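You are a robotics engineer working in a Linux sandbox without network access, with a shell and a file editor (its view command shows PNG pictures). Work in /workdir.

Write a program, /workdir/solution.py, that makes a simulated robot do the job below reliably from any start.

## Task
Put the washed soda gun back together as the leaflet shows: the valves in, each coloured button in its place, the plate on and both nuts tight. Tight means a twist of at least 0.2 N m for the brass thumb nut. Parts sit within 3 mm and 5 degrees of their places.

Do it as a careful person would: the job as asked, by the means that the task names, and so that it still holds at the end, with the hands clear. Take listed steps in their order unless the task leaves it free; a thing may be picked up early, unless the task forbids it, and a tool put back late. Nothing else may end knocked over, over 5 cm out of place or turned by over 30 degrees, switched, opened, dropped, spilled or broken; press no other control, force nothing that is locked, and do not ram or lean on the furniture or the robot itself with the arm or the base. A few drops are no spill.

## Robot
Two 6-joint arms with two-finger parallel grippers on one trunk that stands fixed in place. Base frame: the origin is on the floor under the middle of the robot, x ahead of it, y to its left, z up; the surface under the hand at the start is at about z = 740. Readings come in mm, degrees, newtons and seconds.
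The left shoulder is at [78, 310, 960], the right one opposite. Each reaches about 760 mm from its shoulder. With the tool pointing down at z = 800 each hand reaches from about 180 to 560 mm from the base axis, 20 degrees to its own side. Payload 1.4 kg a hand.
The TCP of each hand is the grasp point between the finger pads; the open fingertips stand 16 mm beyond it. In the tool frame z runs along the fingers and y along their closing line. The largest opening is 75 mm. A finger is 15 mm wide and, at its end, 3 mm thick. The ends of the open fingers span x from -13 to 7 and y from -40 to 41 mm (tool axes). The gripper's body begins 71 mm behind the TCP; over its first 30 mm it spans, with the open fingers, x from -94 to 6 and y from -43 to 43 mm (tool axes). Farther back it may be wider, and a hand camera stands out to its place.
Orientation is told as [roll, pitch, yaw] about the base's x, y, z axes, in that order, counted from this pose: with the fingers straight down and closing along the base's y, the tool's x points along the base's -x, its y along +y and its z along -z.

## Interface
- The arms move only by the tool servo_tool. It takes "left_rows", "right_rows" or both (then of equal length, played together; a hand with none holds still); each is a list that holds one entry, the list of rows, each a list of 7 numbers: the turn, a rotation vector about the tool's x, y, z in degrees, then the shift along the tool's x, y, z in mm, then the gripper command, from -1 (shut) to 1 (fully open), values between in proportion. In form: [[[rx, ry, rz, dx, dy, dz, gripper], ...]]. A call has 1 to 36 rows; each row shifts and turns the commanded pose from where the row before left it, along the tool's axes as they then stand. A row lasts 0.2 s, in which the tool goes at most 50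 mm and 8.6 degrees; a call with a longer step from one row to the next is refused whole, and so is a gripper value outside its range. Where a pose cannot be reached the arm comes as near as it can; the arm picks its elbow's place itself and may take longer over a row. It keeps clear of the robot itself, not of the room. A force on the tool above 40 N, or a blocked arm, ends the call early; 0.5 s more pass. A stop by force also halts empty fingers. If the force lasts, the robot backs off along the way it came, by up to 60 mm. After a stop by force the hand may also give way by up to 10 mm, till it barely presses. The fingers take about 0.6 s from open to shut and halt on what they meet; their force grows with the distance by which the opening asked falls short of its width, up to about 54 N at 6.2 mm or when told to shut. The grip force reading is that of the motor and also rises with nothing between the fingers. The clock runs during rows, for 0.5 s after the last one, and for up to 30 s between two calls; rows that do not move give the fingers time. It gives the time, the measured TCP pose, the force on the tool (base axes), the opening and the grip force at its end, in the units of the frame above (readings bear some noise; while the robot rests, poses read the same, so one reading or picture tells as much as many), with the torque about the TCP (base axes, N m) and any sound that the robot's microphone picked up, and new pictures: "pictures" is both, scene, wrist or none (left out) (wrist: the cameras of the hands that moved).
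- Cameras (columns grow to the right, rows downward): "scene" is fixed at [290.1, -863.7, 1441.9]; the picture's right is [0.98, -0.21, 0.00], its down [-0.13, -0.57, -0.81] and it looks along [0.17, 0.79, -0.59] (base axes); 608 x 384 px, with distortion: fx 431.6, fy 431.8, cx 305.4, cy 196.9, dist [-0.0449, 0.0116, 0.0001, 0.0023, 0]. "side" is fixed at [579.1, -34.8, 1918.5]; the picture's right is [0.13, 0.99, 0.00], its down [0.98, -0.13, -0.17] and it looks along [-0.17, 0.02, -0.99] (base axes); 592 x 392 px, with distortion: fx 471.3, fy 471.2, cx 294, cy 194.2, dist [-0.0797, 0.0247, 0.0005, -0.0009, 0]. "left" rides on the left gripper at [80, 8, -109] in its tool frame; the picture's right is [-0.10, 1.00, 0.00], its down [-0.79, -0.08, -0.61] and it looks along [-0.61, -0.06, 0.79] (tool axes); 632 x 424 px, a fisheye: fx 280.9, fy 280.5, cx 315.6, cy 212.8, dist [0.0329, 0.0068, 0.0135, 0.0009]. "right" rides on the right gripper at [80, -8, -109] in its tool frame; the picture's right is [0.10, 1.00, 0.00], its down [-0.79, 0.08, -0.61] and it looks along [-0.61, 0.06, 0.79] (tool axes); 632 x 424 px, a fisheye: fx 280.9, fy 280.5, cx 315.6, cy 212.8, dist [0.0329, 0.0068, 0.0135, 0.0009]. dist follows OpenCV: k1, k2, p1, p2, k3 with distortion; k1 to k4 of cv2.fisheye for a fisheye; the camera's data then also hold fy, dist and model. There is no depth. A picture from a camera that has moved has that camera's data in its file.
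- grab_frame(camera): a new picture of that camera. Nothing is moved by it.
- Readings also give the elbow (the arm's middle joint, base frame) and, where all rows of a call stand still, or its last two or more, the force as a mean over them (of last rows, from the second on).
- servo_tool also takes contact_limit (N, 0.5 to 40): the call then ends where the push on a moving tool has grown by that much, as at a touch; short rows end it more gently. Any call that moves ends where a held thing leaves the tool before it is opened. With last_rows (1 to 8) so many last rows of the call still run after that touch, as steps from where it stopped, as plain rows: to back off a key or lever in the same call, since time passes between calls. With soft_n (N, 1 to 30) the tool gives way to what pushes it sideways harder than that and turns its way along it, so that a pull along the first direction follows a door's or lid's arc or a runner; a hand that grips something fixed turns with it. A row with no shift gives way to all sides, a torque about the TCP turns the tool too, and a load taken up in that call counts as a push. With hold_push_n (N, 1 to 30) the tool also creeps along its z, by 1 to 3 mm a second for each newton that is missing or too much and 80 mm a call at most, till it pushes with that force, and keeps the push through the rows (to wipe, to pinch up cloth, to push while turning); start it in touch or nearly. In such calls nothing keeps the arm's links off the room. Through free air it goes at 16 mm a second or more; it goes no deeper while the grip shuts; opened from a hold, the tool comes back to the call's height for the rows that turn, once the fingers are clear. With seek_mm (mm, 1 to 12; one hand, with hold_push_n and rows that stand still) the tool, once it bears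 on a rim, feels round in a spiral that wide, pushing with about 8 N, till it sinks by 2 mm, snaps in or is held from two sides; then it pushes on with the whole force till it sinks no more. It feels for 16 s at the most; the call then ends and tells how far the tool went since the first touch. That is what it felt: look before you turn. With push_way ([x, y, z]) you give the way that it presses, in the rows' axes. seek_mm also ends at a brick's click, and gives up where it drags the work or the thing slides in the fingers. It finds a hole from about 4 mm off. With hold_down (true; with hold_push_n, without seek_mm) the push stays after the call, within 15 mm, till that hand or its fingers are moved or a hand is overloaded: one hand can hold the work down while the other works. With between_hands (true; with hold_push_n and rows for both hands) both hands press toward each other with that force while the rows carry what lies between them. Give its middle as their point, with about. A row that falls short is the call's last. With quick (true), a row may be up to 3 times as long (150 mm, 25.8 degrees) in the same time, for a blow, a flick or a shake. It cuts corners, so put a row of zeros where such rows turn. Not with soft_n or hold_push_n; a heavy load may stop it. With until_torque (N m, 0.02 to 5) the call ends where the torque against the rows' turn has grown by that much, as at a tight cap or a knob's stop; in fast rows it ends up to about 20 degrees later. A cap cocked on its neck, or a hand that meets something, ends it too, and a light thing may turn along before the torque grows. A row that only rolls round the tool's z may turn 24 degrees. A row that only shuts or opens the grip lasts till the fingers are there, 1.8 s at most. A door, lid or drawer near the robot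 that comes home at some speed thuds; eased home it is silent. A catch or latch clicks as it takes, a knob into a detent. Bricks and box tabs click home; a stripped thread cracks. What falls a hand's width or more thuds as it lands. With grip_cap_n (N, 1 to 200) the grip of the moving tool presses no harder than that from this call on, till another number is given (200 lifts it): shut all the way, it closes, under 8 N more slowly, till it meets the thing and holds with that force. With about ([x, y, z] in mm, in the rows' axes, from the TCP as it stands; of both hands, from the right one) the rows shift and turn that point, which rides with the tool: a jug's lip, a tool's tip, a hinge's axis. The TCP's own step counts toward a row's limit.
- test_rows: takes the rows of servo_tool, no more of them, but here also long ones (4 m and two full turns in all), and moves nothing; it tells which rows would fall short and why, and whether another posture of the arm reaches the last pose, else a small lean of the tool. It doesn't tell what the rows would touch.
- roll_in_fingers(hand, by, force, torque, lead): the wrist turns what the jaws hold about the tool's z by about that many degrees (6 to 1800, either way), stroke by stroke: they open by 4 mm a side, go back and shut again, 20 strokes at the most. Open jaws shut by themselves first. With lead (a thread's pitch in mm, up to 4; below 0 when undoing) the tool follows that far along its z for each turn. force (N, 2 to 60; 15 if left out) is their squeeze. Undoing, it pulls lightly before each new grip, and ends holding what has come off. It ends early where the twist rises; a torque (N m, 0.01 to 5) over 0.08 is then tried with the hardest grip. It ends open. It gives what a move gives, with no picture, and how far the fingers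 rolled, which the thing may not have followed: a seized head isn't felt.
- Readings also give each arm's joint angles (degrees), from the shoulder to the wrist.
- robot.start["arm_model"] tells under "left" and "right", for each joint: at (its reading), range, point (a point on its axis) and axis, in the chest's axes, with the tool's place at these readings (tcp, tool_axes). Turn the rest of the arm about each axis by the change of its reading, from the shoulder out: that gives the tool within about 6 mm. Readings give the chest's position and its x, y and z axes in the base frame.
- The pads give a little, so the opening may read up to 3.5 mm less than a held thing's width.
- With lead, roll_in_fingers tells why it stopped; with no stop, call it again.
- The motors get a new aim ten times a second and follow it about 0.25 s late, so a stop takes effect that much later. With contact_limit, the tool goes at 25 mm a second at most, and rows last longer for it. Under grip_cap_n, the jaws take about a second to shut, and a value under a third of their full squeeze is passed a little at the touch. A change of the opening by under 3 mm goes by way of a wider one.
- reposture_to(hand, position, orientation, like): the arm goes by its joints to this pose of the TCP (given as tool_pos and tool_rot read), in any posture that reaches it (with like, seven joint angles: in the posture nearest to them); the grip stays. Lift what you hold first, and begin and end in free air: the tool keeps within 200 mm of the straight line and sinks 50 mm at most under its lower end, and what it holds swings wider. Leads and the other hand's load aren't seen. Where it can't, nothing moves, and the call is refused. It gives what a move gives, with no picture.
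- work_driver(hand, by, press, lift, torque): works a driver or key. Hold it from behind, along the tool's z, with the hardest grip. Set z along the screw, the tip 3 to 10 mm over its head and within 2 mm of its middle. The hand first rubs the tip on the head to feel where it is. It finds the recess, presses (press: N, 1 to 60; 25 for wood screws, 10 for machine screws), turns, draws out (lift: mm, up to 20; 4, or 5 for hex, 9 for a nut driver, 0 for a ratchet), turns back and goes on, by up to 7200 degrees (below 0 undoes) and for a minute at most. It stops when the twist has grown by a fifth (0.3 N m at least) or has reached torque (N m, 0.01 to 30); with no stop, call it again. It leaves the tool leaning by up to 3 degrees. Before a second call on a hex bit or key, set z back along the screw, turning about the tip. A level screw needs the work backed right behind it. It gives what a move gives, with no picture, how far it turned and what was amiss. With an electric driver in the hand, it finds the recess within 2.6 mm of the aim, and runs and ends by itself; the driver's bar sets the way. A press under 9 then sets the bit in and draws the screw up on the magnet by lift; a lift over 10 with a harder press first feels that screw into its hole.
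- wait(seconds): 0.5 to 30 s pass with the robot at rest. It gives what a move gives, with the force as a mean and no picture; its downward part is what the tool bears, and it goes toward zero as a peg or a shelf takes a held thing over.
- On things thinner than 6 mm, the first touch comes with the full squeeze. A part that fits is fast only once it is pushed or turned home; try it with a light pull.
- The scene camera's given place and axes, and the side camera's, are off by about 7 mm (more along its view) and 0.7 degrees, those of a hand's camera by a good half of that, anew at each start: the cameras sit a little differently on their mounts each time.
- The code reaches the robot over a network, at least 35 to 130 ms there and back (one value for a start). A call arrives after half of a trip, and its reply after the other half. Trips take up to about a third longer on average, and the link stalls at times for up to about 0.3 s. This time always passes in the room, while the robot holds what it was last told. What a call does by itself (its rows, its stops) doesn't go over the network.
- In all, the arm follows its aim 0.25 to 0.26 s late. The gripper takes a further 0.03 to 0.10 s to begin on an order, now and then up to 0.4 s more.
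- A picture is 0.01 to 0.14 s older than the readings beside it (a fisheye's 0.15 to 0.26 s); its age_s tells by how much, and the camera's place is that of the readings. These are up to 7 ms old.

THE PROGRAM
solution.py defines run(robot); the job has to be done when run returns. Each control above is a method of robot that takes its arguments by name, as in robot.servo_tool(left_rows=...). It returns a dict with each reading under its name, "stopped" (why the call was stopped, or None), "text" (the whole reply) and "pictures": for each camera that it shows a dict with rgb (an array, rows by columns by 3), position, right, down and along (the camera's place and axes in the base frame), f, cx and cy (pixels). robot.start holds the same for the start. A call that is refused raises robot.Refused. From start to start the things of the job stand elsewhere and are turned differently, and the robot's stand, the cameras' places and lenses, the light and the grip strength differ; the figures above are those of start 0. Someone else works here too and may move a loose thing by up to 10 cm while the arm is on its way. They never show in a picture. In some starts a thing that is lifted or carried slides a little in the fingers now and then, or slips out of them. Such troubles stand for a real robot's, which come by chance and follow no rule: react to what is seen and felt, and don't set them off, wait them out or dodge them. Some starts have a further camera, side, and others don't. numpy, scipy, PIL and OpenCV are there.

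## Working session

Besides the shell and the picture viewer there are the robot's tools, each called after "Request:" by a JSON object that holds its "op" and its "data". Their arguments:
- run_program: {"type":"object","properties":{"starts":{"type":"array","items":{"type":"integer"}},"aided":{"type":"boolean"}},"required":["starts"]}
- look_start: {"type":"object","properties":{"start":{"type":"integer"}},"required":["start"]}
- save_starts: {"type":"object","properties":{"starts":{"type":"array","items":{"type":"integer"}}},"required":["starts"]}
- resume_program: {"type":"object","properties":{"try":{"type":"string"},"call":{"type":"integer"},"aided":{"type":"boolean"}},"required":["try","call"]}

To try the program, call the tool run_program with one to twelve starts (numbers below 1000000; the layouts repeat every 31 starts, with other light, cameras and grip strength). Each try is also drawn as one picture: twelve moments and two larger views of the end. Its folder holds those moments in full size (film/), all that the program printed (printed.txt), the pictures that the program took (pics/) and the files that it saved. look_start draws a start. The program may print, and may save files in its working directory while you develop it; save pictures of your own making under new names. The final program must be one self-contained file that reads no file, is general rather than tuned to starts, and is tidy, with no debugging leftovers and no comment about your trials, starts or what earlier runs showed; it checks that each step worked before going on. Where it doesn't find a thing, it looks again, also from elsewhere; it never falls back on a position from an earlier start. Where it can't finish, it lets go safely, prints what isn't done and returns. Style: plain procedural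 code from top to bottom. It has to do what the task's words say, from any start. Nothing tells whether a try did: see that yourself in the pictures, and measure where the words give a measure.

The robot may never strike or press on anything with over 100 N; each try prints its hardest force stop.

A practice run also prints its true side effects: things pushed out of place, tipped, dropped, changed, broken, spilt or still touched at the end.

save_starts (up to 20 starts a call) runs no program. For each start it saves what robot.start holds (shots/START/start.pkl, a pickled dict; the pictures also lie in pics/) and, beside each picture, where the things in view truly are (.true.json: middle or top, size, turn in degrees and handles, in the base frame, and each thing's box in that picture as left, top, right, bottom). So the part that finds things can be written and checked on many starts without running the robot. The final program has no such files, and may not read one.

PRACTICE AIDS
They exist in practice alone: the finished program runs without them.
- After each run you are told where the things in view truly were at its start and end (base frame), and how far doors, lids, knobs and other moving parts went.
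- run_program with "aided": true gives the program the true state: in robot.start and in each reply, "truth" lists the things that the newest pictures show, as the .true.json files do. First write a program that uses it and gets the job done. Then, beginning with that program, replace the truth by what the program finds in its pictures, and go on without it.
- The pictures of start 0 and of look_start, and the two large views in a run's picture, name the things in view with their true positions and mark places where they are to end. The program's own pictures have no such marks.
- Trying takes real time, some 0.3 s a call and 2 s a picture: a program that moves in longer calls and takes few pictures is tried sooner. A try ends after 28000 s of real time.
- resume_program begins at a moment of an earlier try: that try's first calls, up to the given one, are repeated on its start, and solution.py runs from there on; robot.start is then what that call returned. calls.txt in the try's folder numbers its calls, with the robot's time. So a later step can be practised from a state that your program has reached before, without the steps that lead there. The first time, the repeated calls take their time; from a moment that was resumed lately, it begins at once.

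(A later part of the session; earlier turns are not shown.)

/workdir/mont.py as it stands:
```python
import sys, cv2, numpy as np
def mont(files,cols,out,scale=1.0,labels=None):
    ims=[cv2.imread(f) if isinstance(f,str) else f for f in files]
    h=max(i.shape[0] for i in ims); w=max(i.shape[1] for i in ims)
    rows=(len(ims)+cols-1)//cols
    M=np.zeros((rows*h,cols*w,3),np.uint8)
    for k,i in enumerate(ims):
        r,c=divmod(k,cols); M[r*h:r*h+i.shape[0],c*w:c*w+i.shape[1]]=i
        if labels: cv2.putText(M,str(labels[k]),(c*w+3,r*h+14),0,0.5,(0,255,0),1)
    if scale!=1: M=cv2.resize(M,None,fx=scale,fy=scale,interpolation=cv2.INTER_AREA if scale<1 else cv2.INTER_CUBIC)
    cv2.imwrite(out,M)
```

View /workdir/v/a.png

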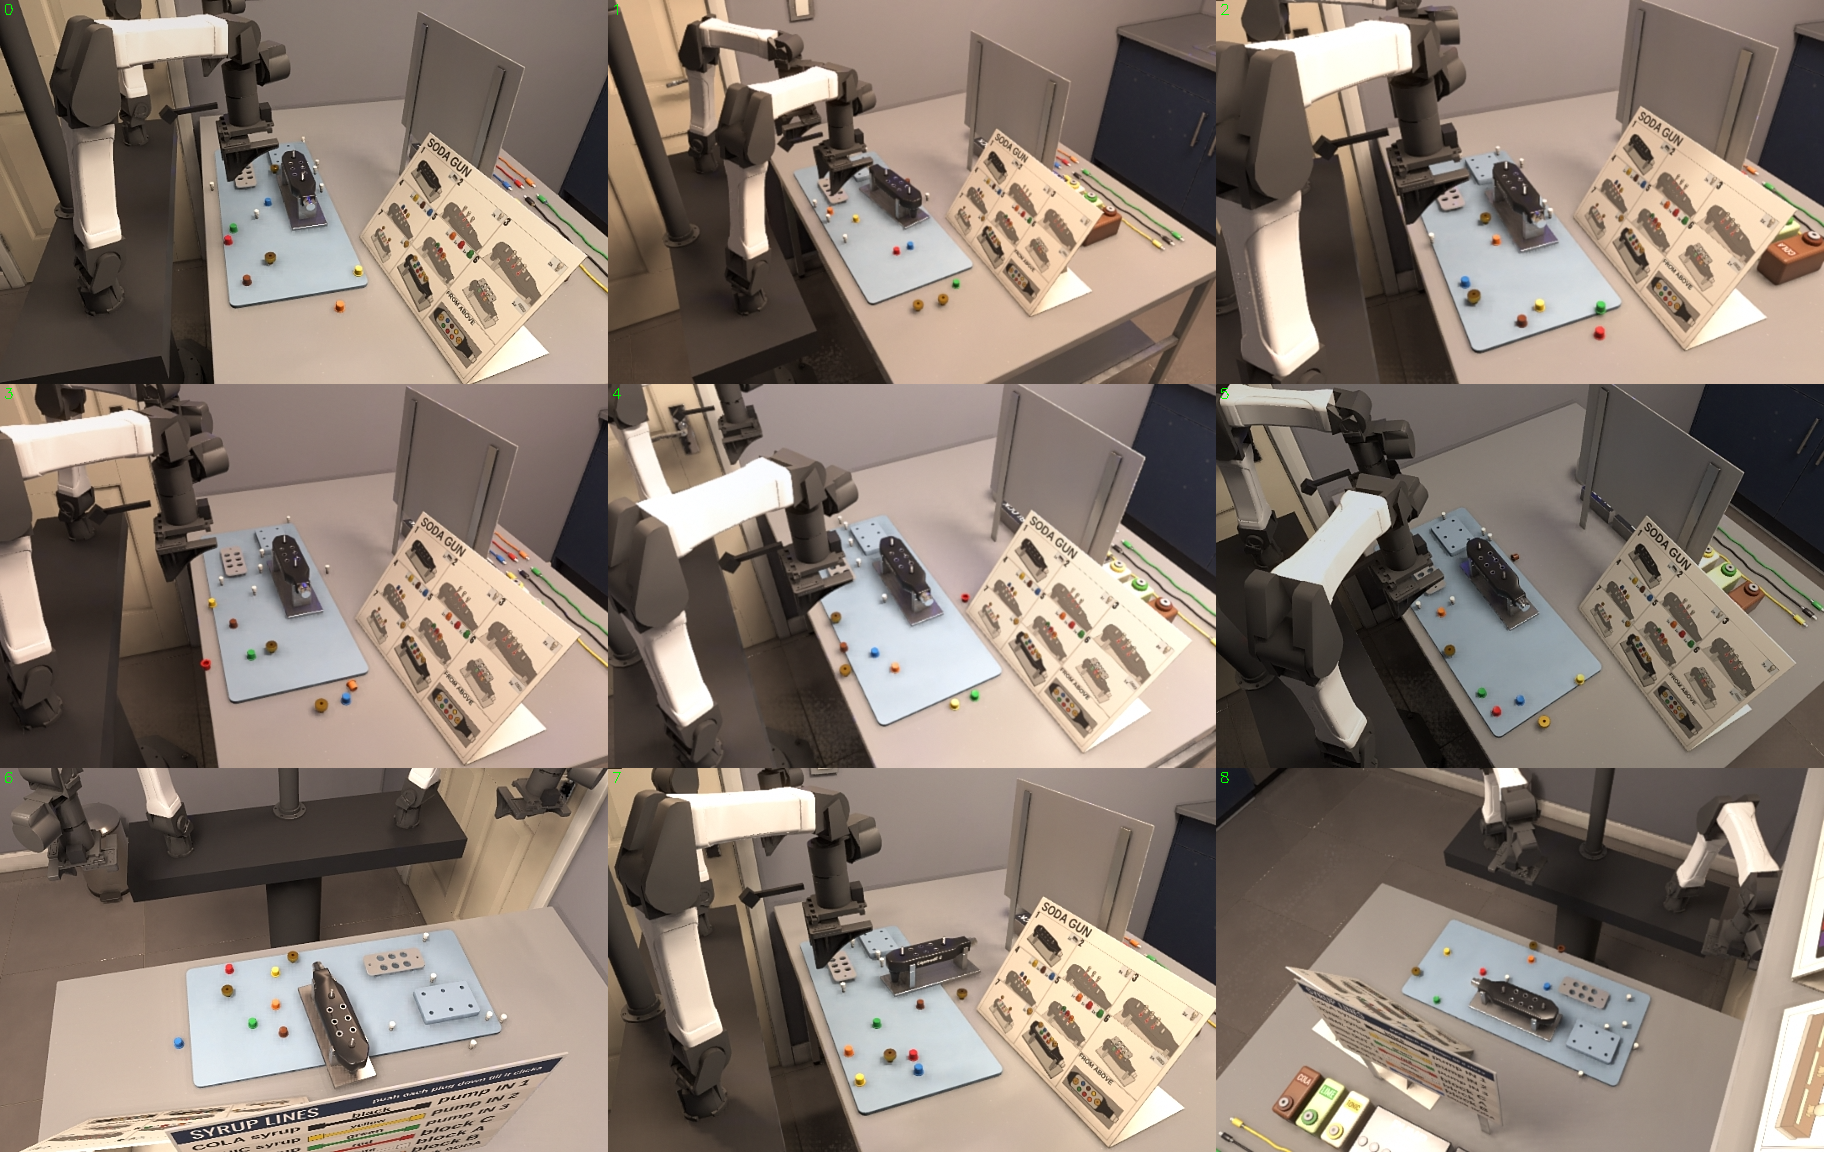

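View /workdir/v/b.png

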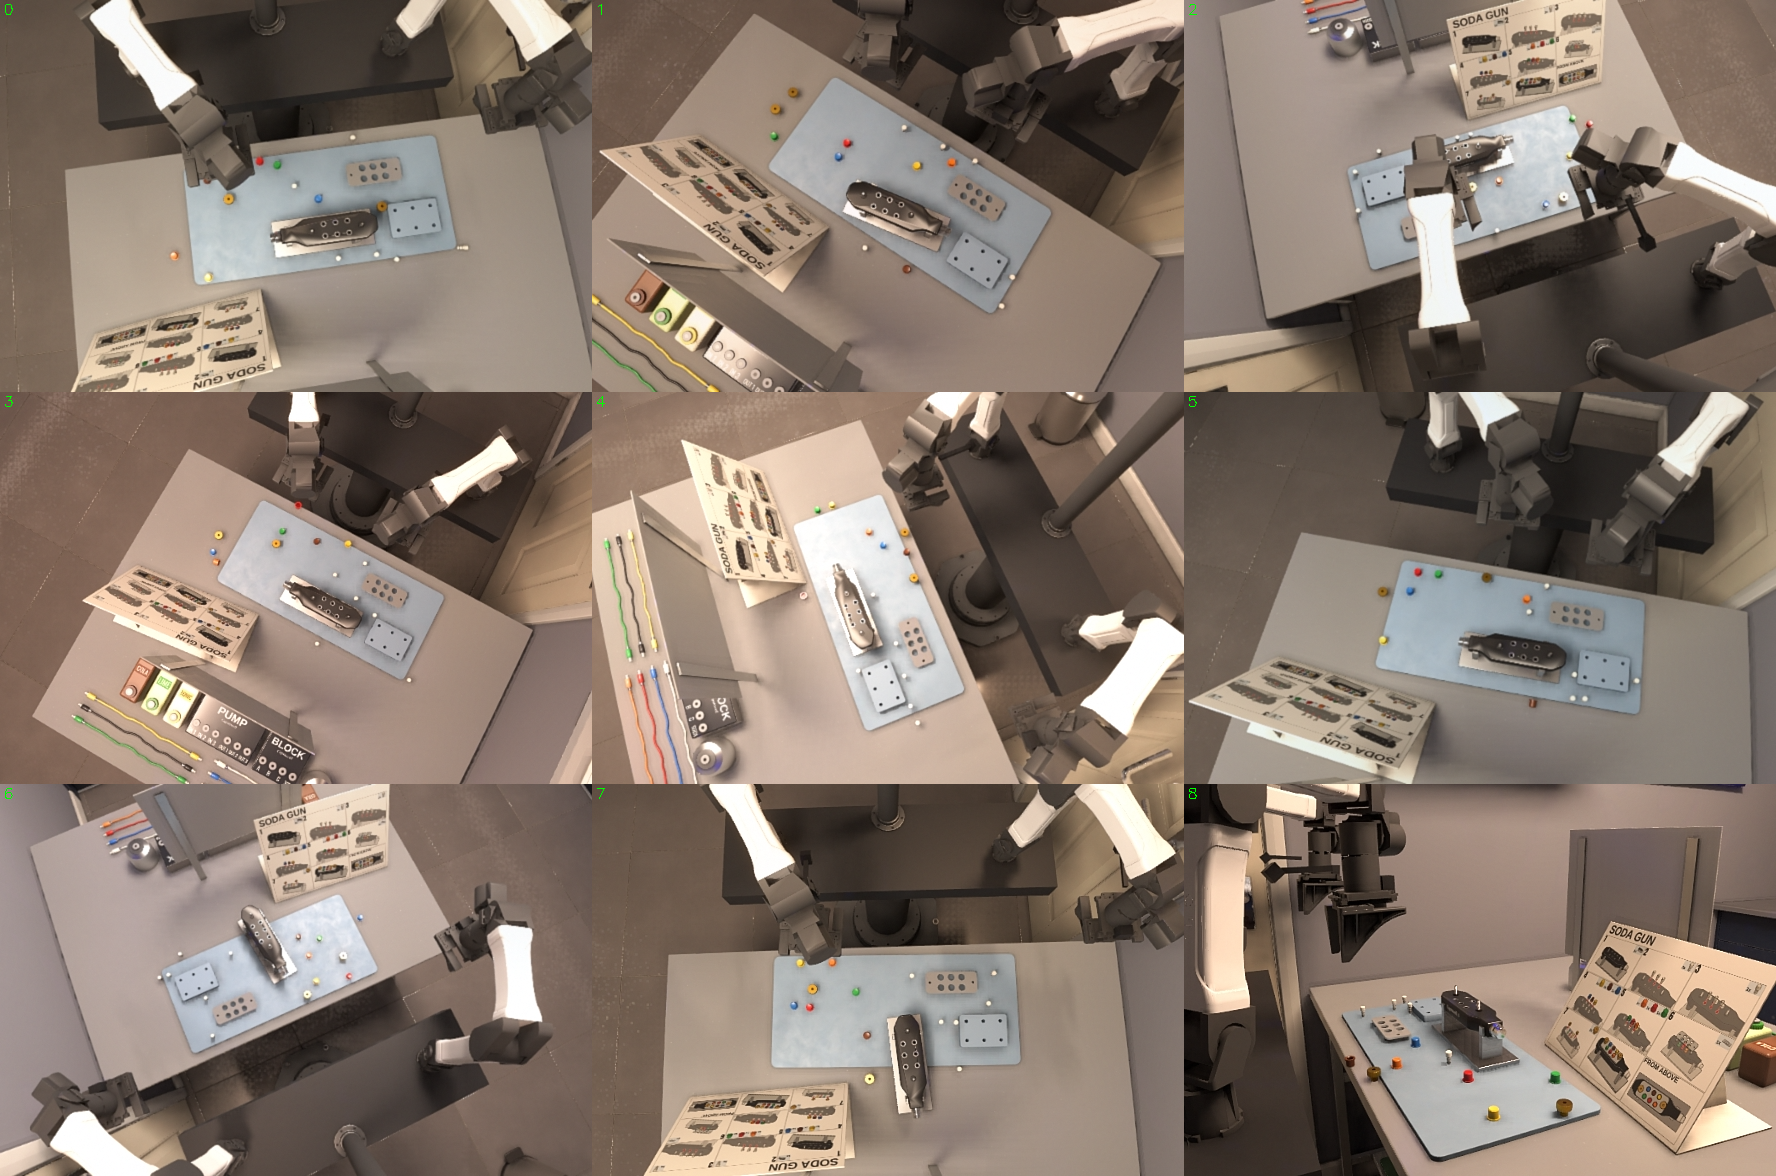

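```bash
cd /workdir; cat > lst.py <<'E'
import json,glob,pickle
for i in range(34):
    T={}
    for f in glob.glob(f'shots/{i}/pics/*.true.json'):
        for t in json.load(open(f))['things']:
            T[(t['name'],tuple(t['centre']))]=t
    s=pickle.load(open(f'shots/{i}/start.pkl','rb'))
    print(i,len(T),len(s['pictures']),s['left_tool_pos'],s['right_tool_pos'])
    print('   ','|'.join(f"{t['name'].replace('gun ','').replace(' button','').replace('brass thumb ','')[:5]} {int(t['centre'][0])},{int(t['centre'][1])},{int(t['centre'][2])}"+(f" y{int(t['yaw'])}" if 'body' in t['name'] or 'plate' in t['name'] else '')+(f" T{t.get('tilt')}" if t.get('tilt',1) else '') for k,t in sorted(T.items())))
E
python3 lst.py; grep -l -v tilt shots/4/pics/*.true.json; python3 -c "
import json
for t in json.load(open('/workdir/shots/4/pics/000_side.true.json'))['things']:
    if 'tilt' not in t: print(t)"
```

```text
0 16 4 [275.7, 443.8, 1007.9] [301.9, -140.1, 1010.0]
    blue 401,66,758|nut 373,-156,761|nut 444,219,761|brown 314,-205,758|butto 353,216,761 y-90|green 300,-24,758|valve 257,177,753|valve 363,10,763|valve 555,91,763|valve 559,185,763|valve 573,410,745 T83|valve 578,234,753|orang 492,-308,748|red 284,-67,758|soda  488,63,805 y-90|yello 557,-229,758
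1 16 4 [257.8, 93.2, 1011.5] [296.7, -150.9, 1012.0]
    blue 499,-187,758|nut 420,-384,751|nut 482,-395,751|brown 638,106,748|butto 400,155,761 y-90|green 542,-358,748|valve 326,105,763|valve 338,19,763|valve 349,-88,763|valve 520,324,763|valve 590,339,753|valve 651,-5,753|orang 356,58,758|red 457,-189,758|soda  543,17,805 y100|yello 411,-10,758
2 16 4 [306.6, 247.2, 1010.3] [260.9, -74.4, 1011.0]
    blue 353,-13,758|nut 356,-64,761|nut 455,164,761|brown 420,-147,758|butto 400,305,761 y-90|green 569,-172,758|valve 321,137,763|valve 482,475,763|valve 591,459,763|valve 602,124,763|valve 604,162,763|valve 634,383,753|orang 454,87,758|red 542,-217,748|soda  535,153,805 y-90|yello 465,-125,758
3 16 4 [301.7, 142.1, 1010.9] [304.6, -145.0, 1013.9]
    blue 596,-327,748|nut 481,-161,761|nut 542,-335,751|brown 411,-54,758|butto 450,205,761 y-90|green 434,-165,758|valve 405,112,763|valve 481,47,763|valve 515,138,763|valve 534,212,763|valve 658,397,753|valve 694,98,753|orang 619,-302,749 T95|red 335,-162,748 T180|soda  585,53,805 y-90|yello 371,37,758
4 16 4 [277.2, 441.7, 1008.5] [294.3, -155.8, 1010.7]
    blue 430,-154,758|nut 353,-169,751|nut 384,-21,761|brown 371,-108,758|butto 450,155,761 y-90|door  139,672,1021 TNone|green 580,-346,748|valve 505,140,763|valve 515,-15,763|valve 517,232,763|valve 529,362,753|valve 531,313,763|orang 455,-212,758|red 707,-93,748 T180|soda  585,3,805 y-90|yello 531,-345,748
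5 16 4 [303.6, 140.7, 1010.3] [252.5, -102.1, 1010.4]
    blue 402,-319,758|nut 330,-128,761|nut 418,-389,751|brown 626,41,749 T95|butto 389,119,761 y-89|green 341,-257,758|valve 326,31,763|valve 405,-4,763|valve 530,280,763|valve 543,128,763|valve 595,160,763|valve 600,131,763|orang 366,-15,758|red 345,-312,758|soda  525,-32,805 y-89|yello 545,-353,758
6 16 4 [258.2, 470.6, 1009.9] [267.0, -455.0, 1008.4]
    blue 554,-348,748|nut 387,-72,761|nut 454,-232,761|brown 576,-127,758|butto 443,157,761 y-90|green 542,-188,758|valve 391,253,763|valve 510,228,763|valve 612,99,763|valve 630,311,763|valve 637,344,753|valve 683,254,753|orang 504,-132,758|red 387,-222,758|soda  590,-19,804 y-174 T1|yello 416,-118,758
7 16 4 [274.7, 445.4, 1009.5] [285.0, -169.4, 1011.6]
    blue 437,-266,758|nut 396,-215,761|nut 635,-70,751|brown 522,-74,758|butto 389,156,761 y-91|door  89,672,1021 TNone|green 406,-101,758|valve 370,50,763|valve 370,270,763|valve 450,249,763|valve 495,121,763|valve 497,160,763|orang 323,-163,758|red 443,-225,758|soda  602,35,803 y5 T1|yello 322,-249,758
8 16 4 [265.3, 462.2, 1009.2] [255.3, -98.9, 1010.4]
    blue 425,53,758|nut 310,-44,751|nut 548,-311,761|brown 282,36,748 T180|butto 400,155,761 y-90|green 600,-211,758|valve 365,277,763|valve 450,294,763|valve 454,-60,763|valve 479,253,763|valve 493,343,753|valve 629,239,753|orang 359,-28,758|red 460,-137,758|soda  535,3,805 y-90|yello 443,-269,758
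9 16 4 [305.2, 251.6, 1011.4] [397.3, -303.0, 884.6]
    blue 442,-85,758|nut 294,-267,761|nut 517,42,761|brown 424,61,758|butto 300,205,761 y-90|green 299,18,758|valve 288,63,763|valve 340,-63,763|valve 350,113,763|valve 381,358,763|valve 484,-49,763|valve 524,387,753|orang 228,86,758|red 506,-133,758|soda  515,158,804 y-174 T4|yello 246,-45,758
10 16 4 [305.5, 131.3, 1012.3] [296.5, -150.4, 1011.8]
    blue 403,76,758|nut 450,-321,751 T180|nut 507,-168,761|brown 610,-65,758|butto 400,205,761 y-90|green 488,-336,748|valve 313,160,753|valve 335,91,763|valve 363,9,763|valve 416,22,763|valve 607,247,763|valve 644,323,753|orang 613,-234,758|red 504,-80,758|soda  576,64,804 y-12 T1|yello 384,-243,758
11 16 4 [306.0, 133.9, 1011.8] [261.4, -75.5, 1012.2]
    blue 334,-170,758|nut 310,-107,761|nut 455,-192,761|brown 507,-180,758|butto 350,205,761 y-90|green 353,-39,758|valve 328,330,763|valve 343,69,763|valve 388,44,763|valve 406,155,763|valve 415,357,763|valve 589,369,753|orang 293,183,758|red 366,-271,758|soda  548,69,805 y93 T3|yello 445,23,758
12 16 4 [270.5, 450.9, 1009.8] [282.8, -175.7, 1011.5]
    blue 390,-197,758|nut 282,-238,761|nut 393,-370,751|brown 255,-79,748|butto 350,155,761 y-90|green 338,-251,758|valve 278,110,763|valve 343,280,763|valve 385,1,763|valve 491,369,753|valve 568,175,763|valve 601,260,753|orang 432,-138,758|red 416,41,758|soda  588,7,802 y20 T3|yello 410,-44,758
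13 16 4 [251.0, 100.8, 1011.1] [301.3, -141.8, 1010.5]
    blue 386,-281,758|nut 301,-164,752 T90|nut 535,-223,761|brown 601,-424,748|butto 400,105,761 y-90|green 389,-140,758|valve 304,52,753|valve 343,153,763|valve 408,224,763|valve 412,-21,763|valve 530,272,763|valve 625,183,753|orang 460,-55,758|red 405,-409,748 T180|soda  535,-47,805 y-90|yello 634,-89,749 T95
14 16 4 [251.3, 476.6, 1008.5] [261.5, -75.4, 1010.8]
    blue 415,-146,758|nut 355,-161,761|nut 543,-263,751|brown 403,12,758|butto 350,255,761 y-90|green 282,-16,758|valve 285,202,763|valve 417,251,763|valve 555,213,763|valve 560,286,763|valve 562,260,763|valve 569,114,763|orang 277,-92,758|red 394,-93,758|soda  485,103,805 y-90|yello 501,-263,748
15 16 4 [244.6, 119.1, 1032.6] [305.2, -135.9, 1010.8]
    blue 511,-287,758|nut 313,53,751|nut 393,-212,761|brown 401,-290,758|butto 400,155,761 y-90|green 614,-52,758|valve 343,195,763|valve 346,-44,763|valve 431,20,763|valve 475,291,763|valve 511,333,763|valve 605,236,763|orang 591,-362,748|red 437,-371,748|soda  535,3,805 y-90|yello 453,-64,758
16 16 4 [294.2, 156.5, 1012.0] [260.1, -85.9, 1011.7]
    blue 429,-177,758|nut 333,-218,761|nut 372,-117,761|brown 444,-309,748|butto 300,205,761 y-90|green 314,-271,758|valve 284,34,763|valve 305,367,763|valve 331,55,763|valve 362,181,763|valve 482,300,763|valve 539,308,753|orang 497,-181,758|red 225,13,758|soda  495,74,805 y-74|yello 267,-80,758
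17 16 4 [259.6, 82.8, 1011.7] [298.6, -155.6, 1014.8]
    blue 637,-82,748|nut 384,-8,761|nut 414,-366,761|brown 413,-302,758|butto 390,103,761 y-90|green 557,-242,758|valve 322,134,763|valve 339,-63,763|valve 494,84,763|valve 524,264,763|valve 524,320,753|valve 587,-41,763|orang 315,-209,758|red 653,-141,748|soda  493,-73,805 y-84|yello 585,-180,758
18 16 4 [291.6, 417.1, 1010.7] [321.7, -227.4, 1010.6]
    blue 569,-66,758|nut 289,-128,761|nut 511,-420,751|brown 395,-153,758|butto 350,105,761 y-90|green 353,-86,758|valve 285,156,763|valve 321,-24,763|valve 486,299,753|valve 583,74,753|valve 592,140,753|valve 602,186,753|orang 297,-209,758|red 257,-235,753 T35|soda  485,-47,805 y-90|yello 549,-366,758
19 16 4 [272.5, 444.3, 1008.8] [285.0, -173.5, 1011.8]
    blue 335,-53,758|nut 388,-226,761|nut 588,-336,751|brown 641,-96,748|butto 400,155,761 y-90|green 406,-107,758|valve 373,64,763|valve 446,22,763|valve 491,363,753|valve 521,113,763|valve 584,352,753|valve 594,269,763|orang 432,-173,758|red 641,-48,748|soda  628,30,803 y-1 T1|yello 429,-315,758
20 16 4 [292.8, 159.7, 1011.9] [252.5, -102.5, 1012.1]
    blue 329,-89,758|nut 309,98,751|nut 406,-88,761|brown 410,67,758|butto 400,205,761 y-90|green 427,-209,758|valve 455,373,763|valve 457,-15,763|valve 463,334,763|valve 606,154,763|valve 633,199,753|valve 654,160,753|orang 375,23,758|red 635,59,748|soda  530,30,805 y92|yello 372,-226,758
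21 16 4 [286.0, 430.4, 1008.3] [290.0, -160.9, 1010.9]
    blue 599,-246,758|nut 475,-234,761|nut 724,-44,751|brown 494,-97,758|butto 440,77,761 y-89|green 653,-222,758|valve 446,188,763|valve 492,-41,763|valve 514,143,763|valve 521,232,763|valve 633,139,763|valve 677,72,745 T83|orang 386,-188,758|red 518,-295,758|soda  578,-72,805 y-89|yello 394,-309,758
22 16 4 [269.0, 19.9, 1010.5] [300.3, -255.2, 1010.3]
    blue 418,-439,748|nut 551,-288,761|nut 580,-88,751|brown 447,-376,758|butto 350,55,761 y-90|green 313,-291,758|valve 301,-114,763|valve 386,210,763|valve 395,-139,763|valve 511,273,753|valve 552,90,763|valve 552,126,763|orang 407,-231,758|red 358,-211,758|soda  485,-97,805 y-90|yello 254,-291,748
23 16 4 [278.6, 184.7, 1011.1] [266.6, -56.4, 1012.8]
    blue 353,-183,758|nut 472,-126,761|nut 509,-249,761|brown 411,-292,748|butto 300,205,761 y-90|green 363,-324,748|valve 247,82,763|valve 355,400,753|valve 414,421,753|valve 508,236,763|valve 539,233,753|valve 543,372,753|orang 200,135,748|red 324,-231,758|soda  523,85,803 y134 T4|yello 367,57,758
24 16 4 [252.7, 102.3, 1012.3] [264.7, -456.7, 1008.8]
    blue 370,-170,758|nut 429,27,761|nut 439,96,761|brown 308,-157,748|butto 400,205,761 y-90|green 450,-125,758|valve 354,50,763|valve 442,346,763|valve 582,295,763|valve 608,-89,763|valve 633,88,753|valve 649,350,753|orang 325,-64,758|red 571,-113,758|soda  621,-6,803 y-4 T1|yello 474,-293,749 T95
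25 16 4 [264.6, 456.8, 1009.6] [296.1, -151.7, 1011.7]
    blue 585,-338,748|nut 361,-152,751|nut 439,-273,761|brown 509,-136,758|butto 450,155,761 y-90|green 643,-369,748|valve 372,174,763|valve 406,256,763|valve 521,223,763|valve 609,339,752 T44|valve 660,154,763|valve 685,206,753|orang 392,28,758|red 471,-16,758|soda  645,13,804 y-27 T1|yello 520,-380,748
26 16 4 [254.0, 469.6, 1009.6] [305.1, -137.7, 1011.9]
    blue 603,-151,758|nut 462,-272,761|nut 631,-38,751 T64|brown 653,39,748 T180|butto 399,205,761 y-90|green 507,-255,758|valve 459,293,763|valve 474,253,763|valve 568,420,753|valve 602,304,763|valve 633,220,745 T83|valve 641,89,753|orang 398,-204,758|red 596,-325,748|soda  500,64,805 y-92|yello 354,-85,758
27 16 4 [293.6, 415.1, 1011.0] [278.7, -183.0, 1011.6]
    blue 356,-354,758|nut 324,-234,761|nut 405,-97,761|brown 497,-147,758|butto 400,55,761 y-90|green 380,-136,758|valve 418,-35,763|valve 437,-202,763|valve 446,-105,763|valve 453,-36,763|valve 608,215,763|valve 638,87,745 T83|orang 540,-390,758|red 375,-407,758|soda  599,-76,805 y86|yello 376,-308,758
28 16 4 [269.2, 49.8, 1011.4] [298.9, -142.4, 1010.3]
    blue 372,43,758|nut 474,-338,751|nut 555,-135,761|brown 552,-350,748|butto 350,155,761 y-90|green 272,-103,758|valve 396,257,763|valve 404,354,753|valve 428,201,763|valve 503,355,745 T83|valve 595,307,753|valve 599,-40,753|orang 552,-295,758|red 600,35,748|soda  485,3,805 y-90|yello 387,-136,758
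29 16 4 [261.5, 460.4, 1009.1] [300.8, -142.8, 1011.8]
    blue 357,156,758|nut 438,15,761|nut 637,220,751|brown 554,215,748|butto 279,145,761 y-45|green 656,61,758|valve 243,98,763|valve 299,397,763|valve 388,129,763|valve 393,44,763|valve 410,198,763|valve 422,154,763|orang 433,113,758|red 386,-7,758|soda  547,-172,804 y122 T1|yello 483,93,758
30 16 4 [286.8, 428.4, 1009.4] [277.1, -185.2, 1011.5]
    blue 429,-226,758|nut 528,-279,761|nut 632,84,751|brown 309,-131,748|butto 400,155,761 y-90|green 322,-85,758|valve 409,14,763|valve 444,292,763|valve 450,73,763|valve 513,88,763|valve 516,325,763|valve 594,318,763|orang 385,-42,758|red 487,-142,758|soda  573,-36,804 y167 T1|yello 352,-229,758
31 16 4 [275.4, 443.5, 1008.6] [283.4, -174.6, 1032.2]
    blue 401,66,758|nut 373,-156,761|nut 444,219,761|brown 314,-205,758|butto 353,216,761 y-90|green 300,-24,758|valve 257,177,753|valve 363,10,763|valve 555,91,763|valve 559,185,763|valve 573,410,745 T83|valve 578,234,753|orang 492,-308,748|red 284,-67,758|soda  488,63,805 y-90|yello 557,-229,758
32 16 4 [303.3, 138.9, 1012.3] [302.7, -142.8, 1011.8]
    blue 499,-187,758|nut 420,-384,751|nut 482,-395,751|brown 638,106,748|butto 400,155,761 y-90|green 542,-358,748|valve 326,105,763|valve 338,19,763|valve 349,-88,763|valve 520,324,763|valve 590,339,753|valve 651,-5,753|orang 356,58,758|red 457,-189,758|soda  543,17,805 y100|yello 411,-10,758
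33 16 4 [319.7, 229.9, 1010.5] [263.9, -64.5, 1010.4]
    blue 353,-13,758|nut 356,-64,761|nut 455,164,761|brown 420,-147,758|butto 400,305,761 y-90|green 569,-172,758|valve 321,137,763|valve 482,475,763|valve 591,459,763|valve 602,124,763|valve 604,162,763|valve 634,383,753|orang 454,87,758|red 542,-217,748|soda  535,153,805 y-90|yello 465,-125,758
{'name': 'door lever', 'centre': [139.0, 672.0, 1021.0], 'handles': [[108.0, 594.0, 1022.0]], 'moves': 'turns', 'axis': [0.0, -1.0, 0.0], 'pivot': [178.0, 652.0, 1020.0], 'now': -0.0, 'shut_open': [0.0, 40.0], 'box': [529, 356, 581, 396]}
```

Request:
{"op": "look_start", "data": {"start": 8}}

```text
clock: 0.0
left_tool_pos: [265.3, 462.2, 1009.2]
left_tool_rot: [0.5, 0.1, 0.0]
left_contact_force: [-0.6, -0.3, -0.4]
left_moment: [-0.01, -0.02, 0.01]
left_width: 75.0
left_grasp_force: 0.1
left_joint angles: [-32.8, 5.6, 0.0, 92.1, 82.1, 90.5, -32.8]
left_elbow: [97.2, 323.4, 1224.5]
right_tool_pos: [255.3, -98.9, 1010.4]
right_tool_rot: [-0.1, -0.4, 0.1]
right_contact_force: [0.2, 0.4, 0.5]
right_moment: [0.01, 0.02, -0.03]
right_width: 75.0
right_grasp_force: 0.1
right_joint angles: [40.2, 9.0, 0.0, 87.8, 82.9, 90.3, 40.1]
right_elbow: [108.8, -257.5, 1224.1]
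chest position: [-0.3, 0.0, 960.1]
chest axes: [[1.0, -0.0004, 0.0], [0.0004, 1.0, 0.0], [0.0, 0.0, 1.0]]
pictures: runs/003_start8/pics/000_scene.png, runs/003_start8/pics/000_right.png, runs/003_start8/pics/000_left.png, runs/003_start8/pics/000_side.png
```

```bash
cd /workdir; python3 -c "
import cv2
from mont import *
a=cv2.imread('shots/8/pics/000_side.png')[130:390,350:592]
b=cv2.imread('shots/7/pics/000_scene.png')[125:385,360:602]
mont([a,b],2,'v/a.png',3.5)
"
```

```text
(no output)
```

View /workdir/v/a.png

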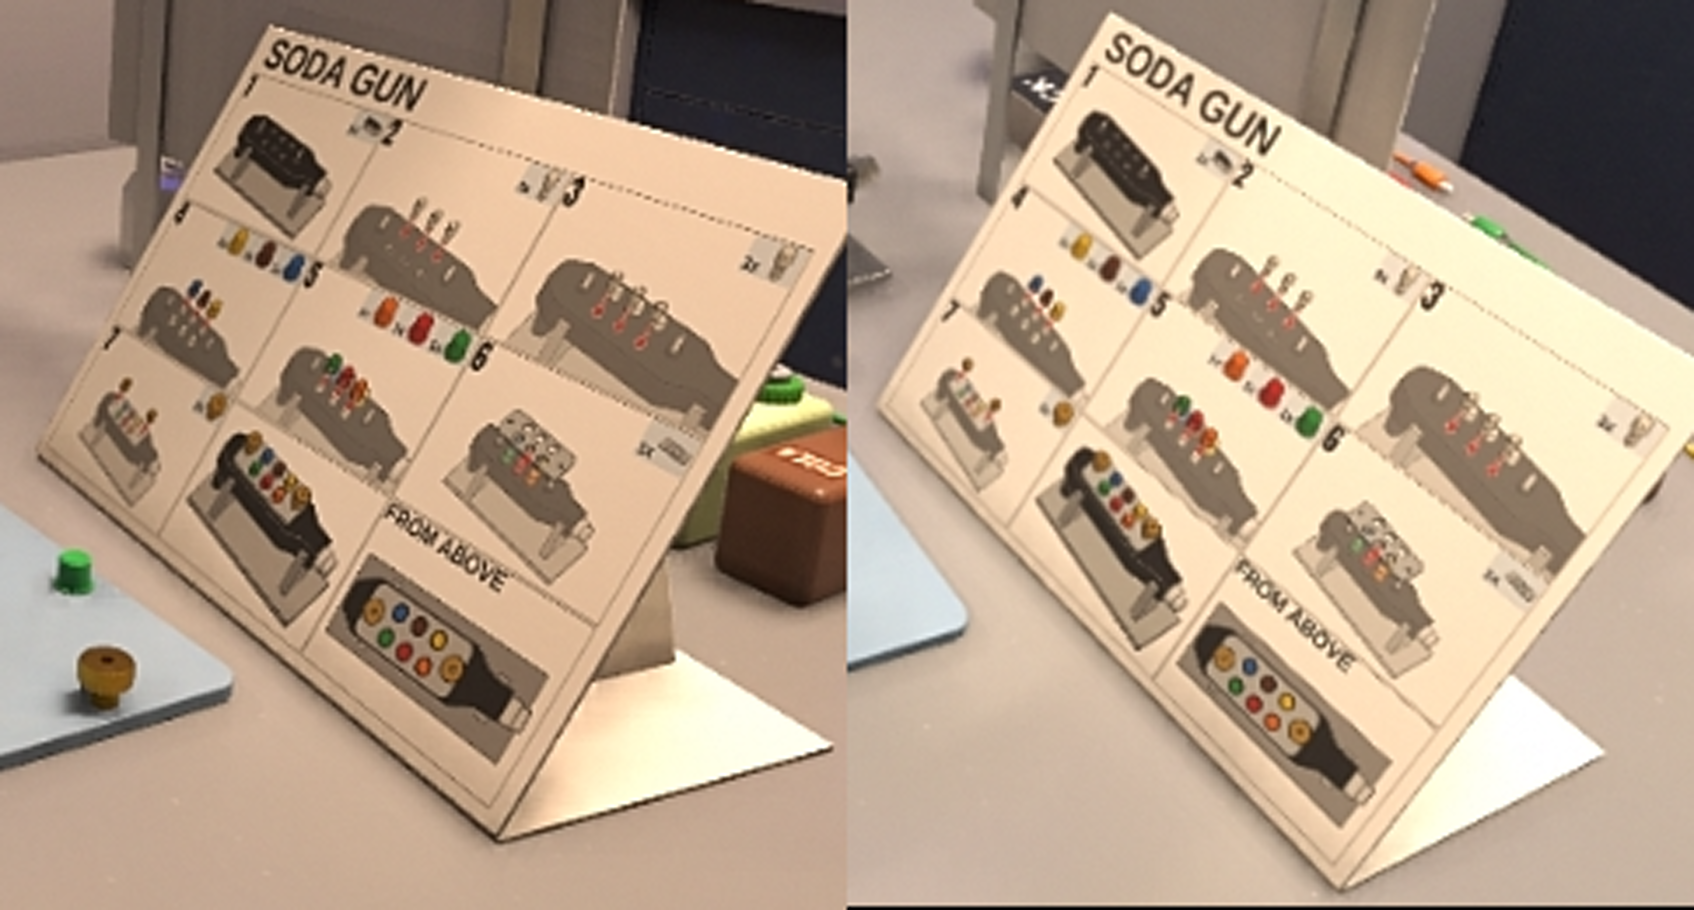

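View /workdir/runs/003_start8/pics/000_side.png

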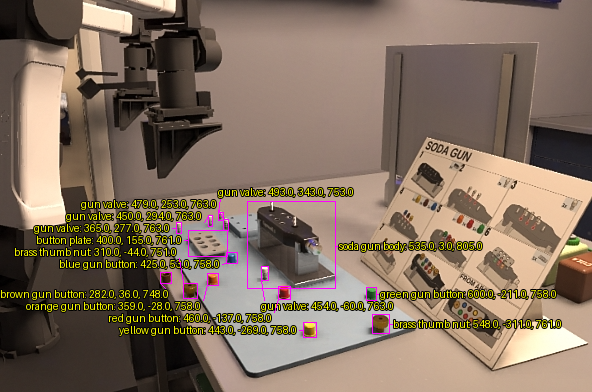

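```bash
cd /workdir; python3 -c "
import cv2
from mont import *
mont([f'shots/{i}/pics/000_scene.png' for i in range(9,21)],3,'v/a.png',1,list(range(9,21)))
mont([f'shots/{i}/pics/000_scene.png' for i in range(21,33)],3,'v/b.png',1,list(range(21,33)))
"
```

```text
(no output)
```

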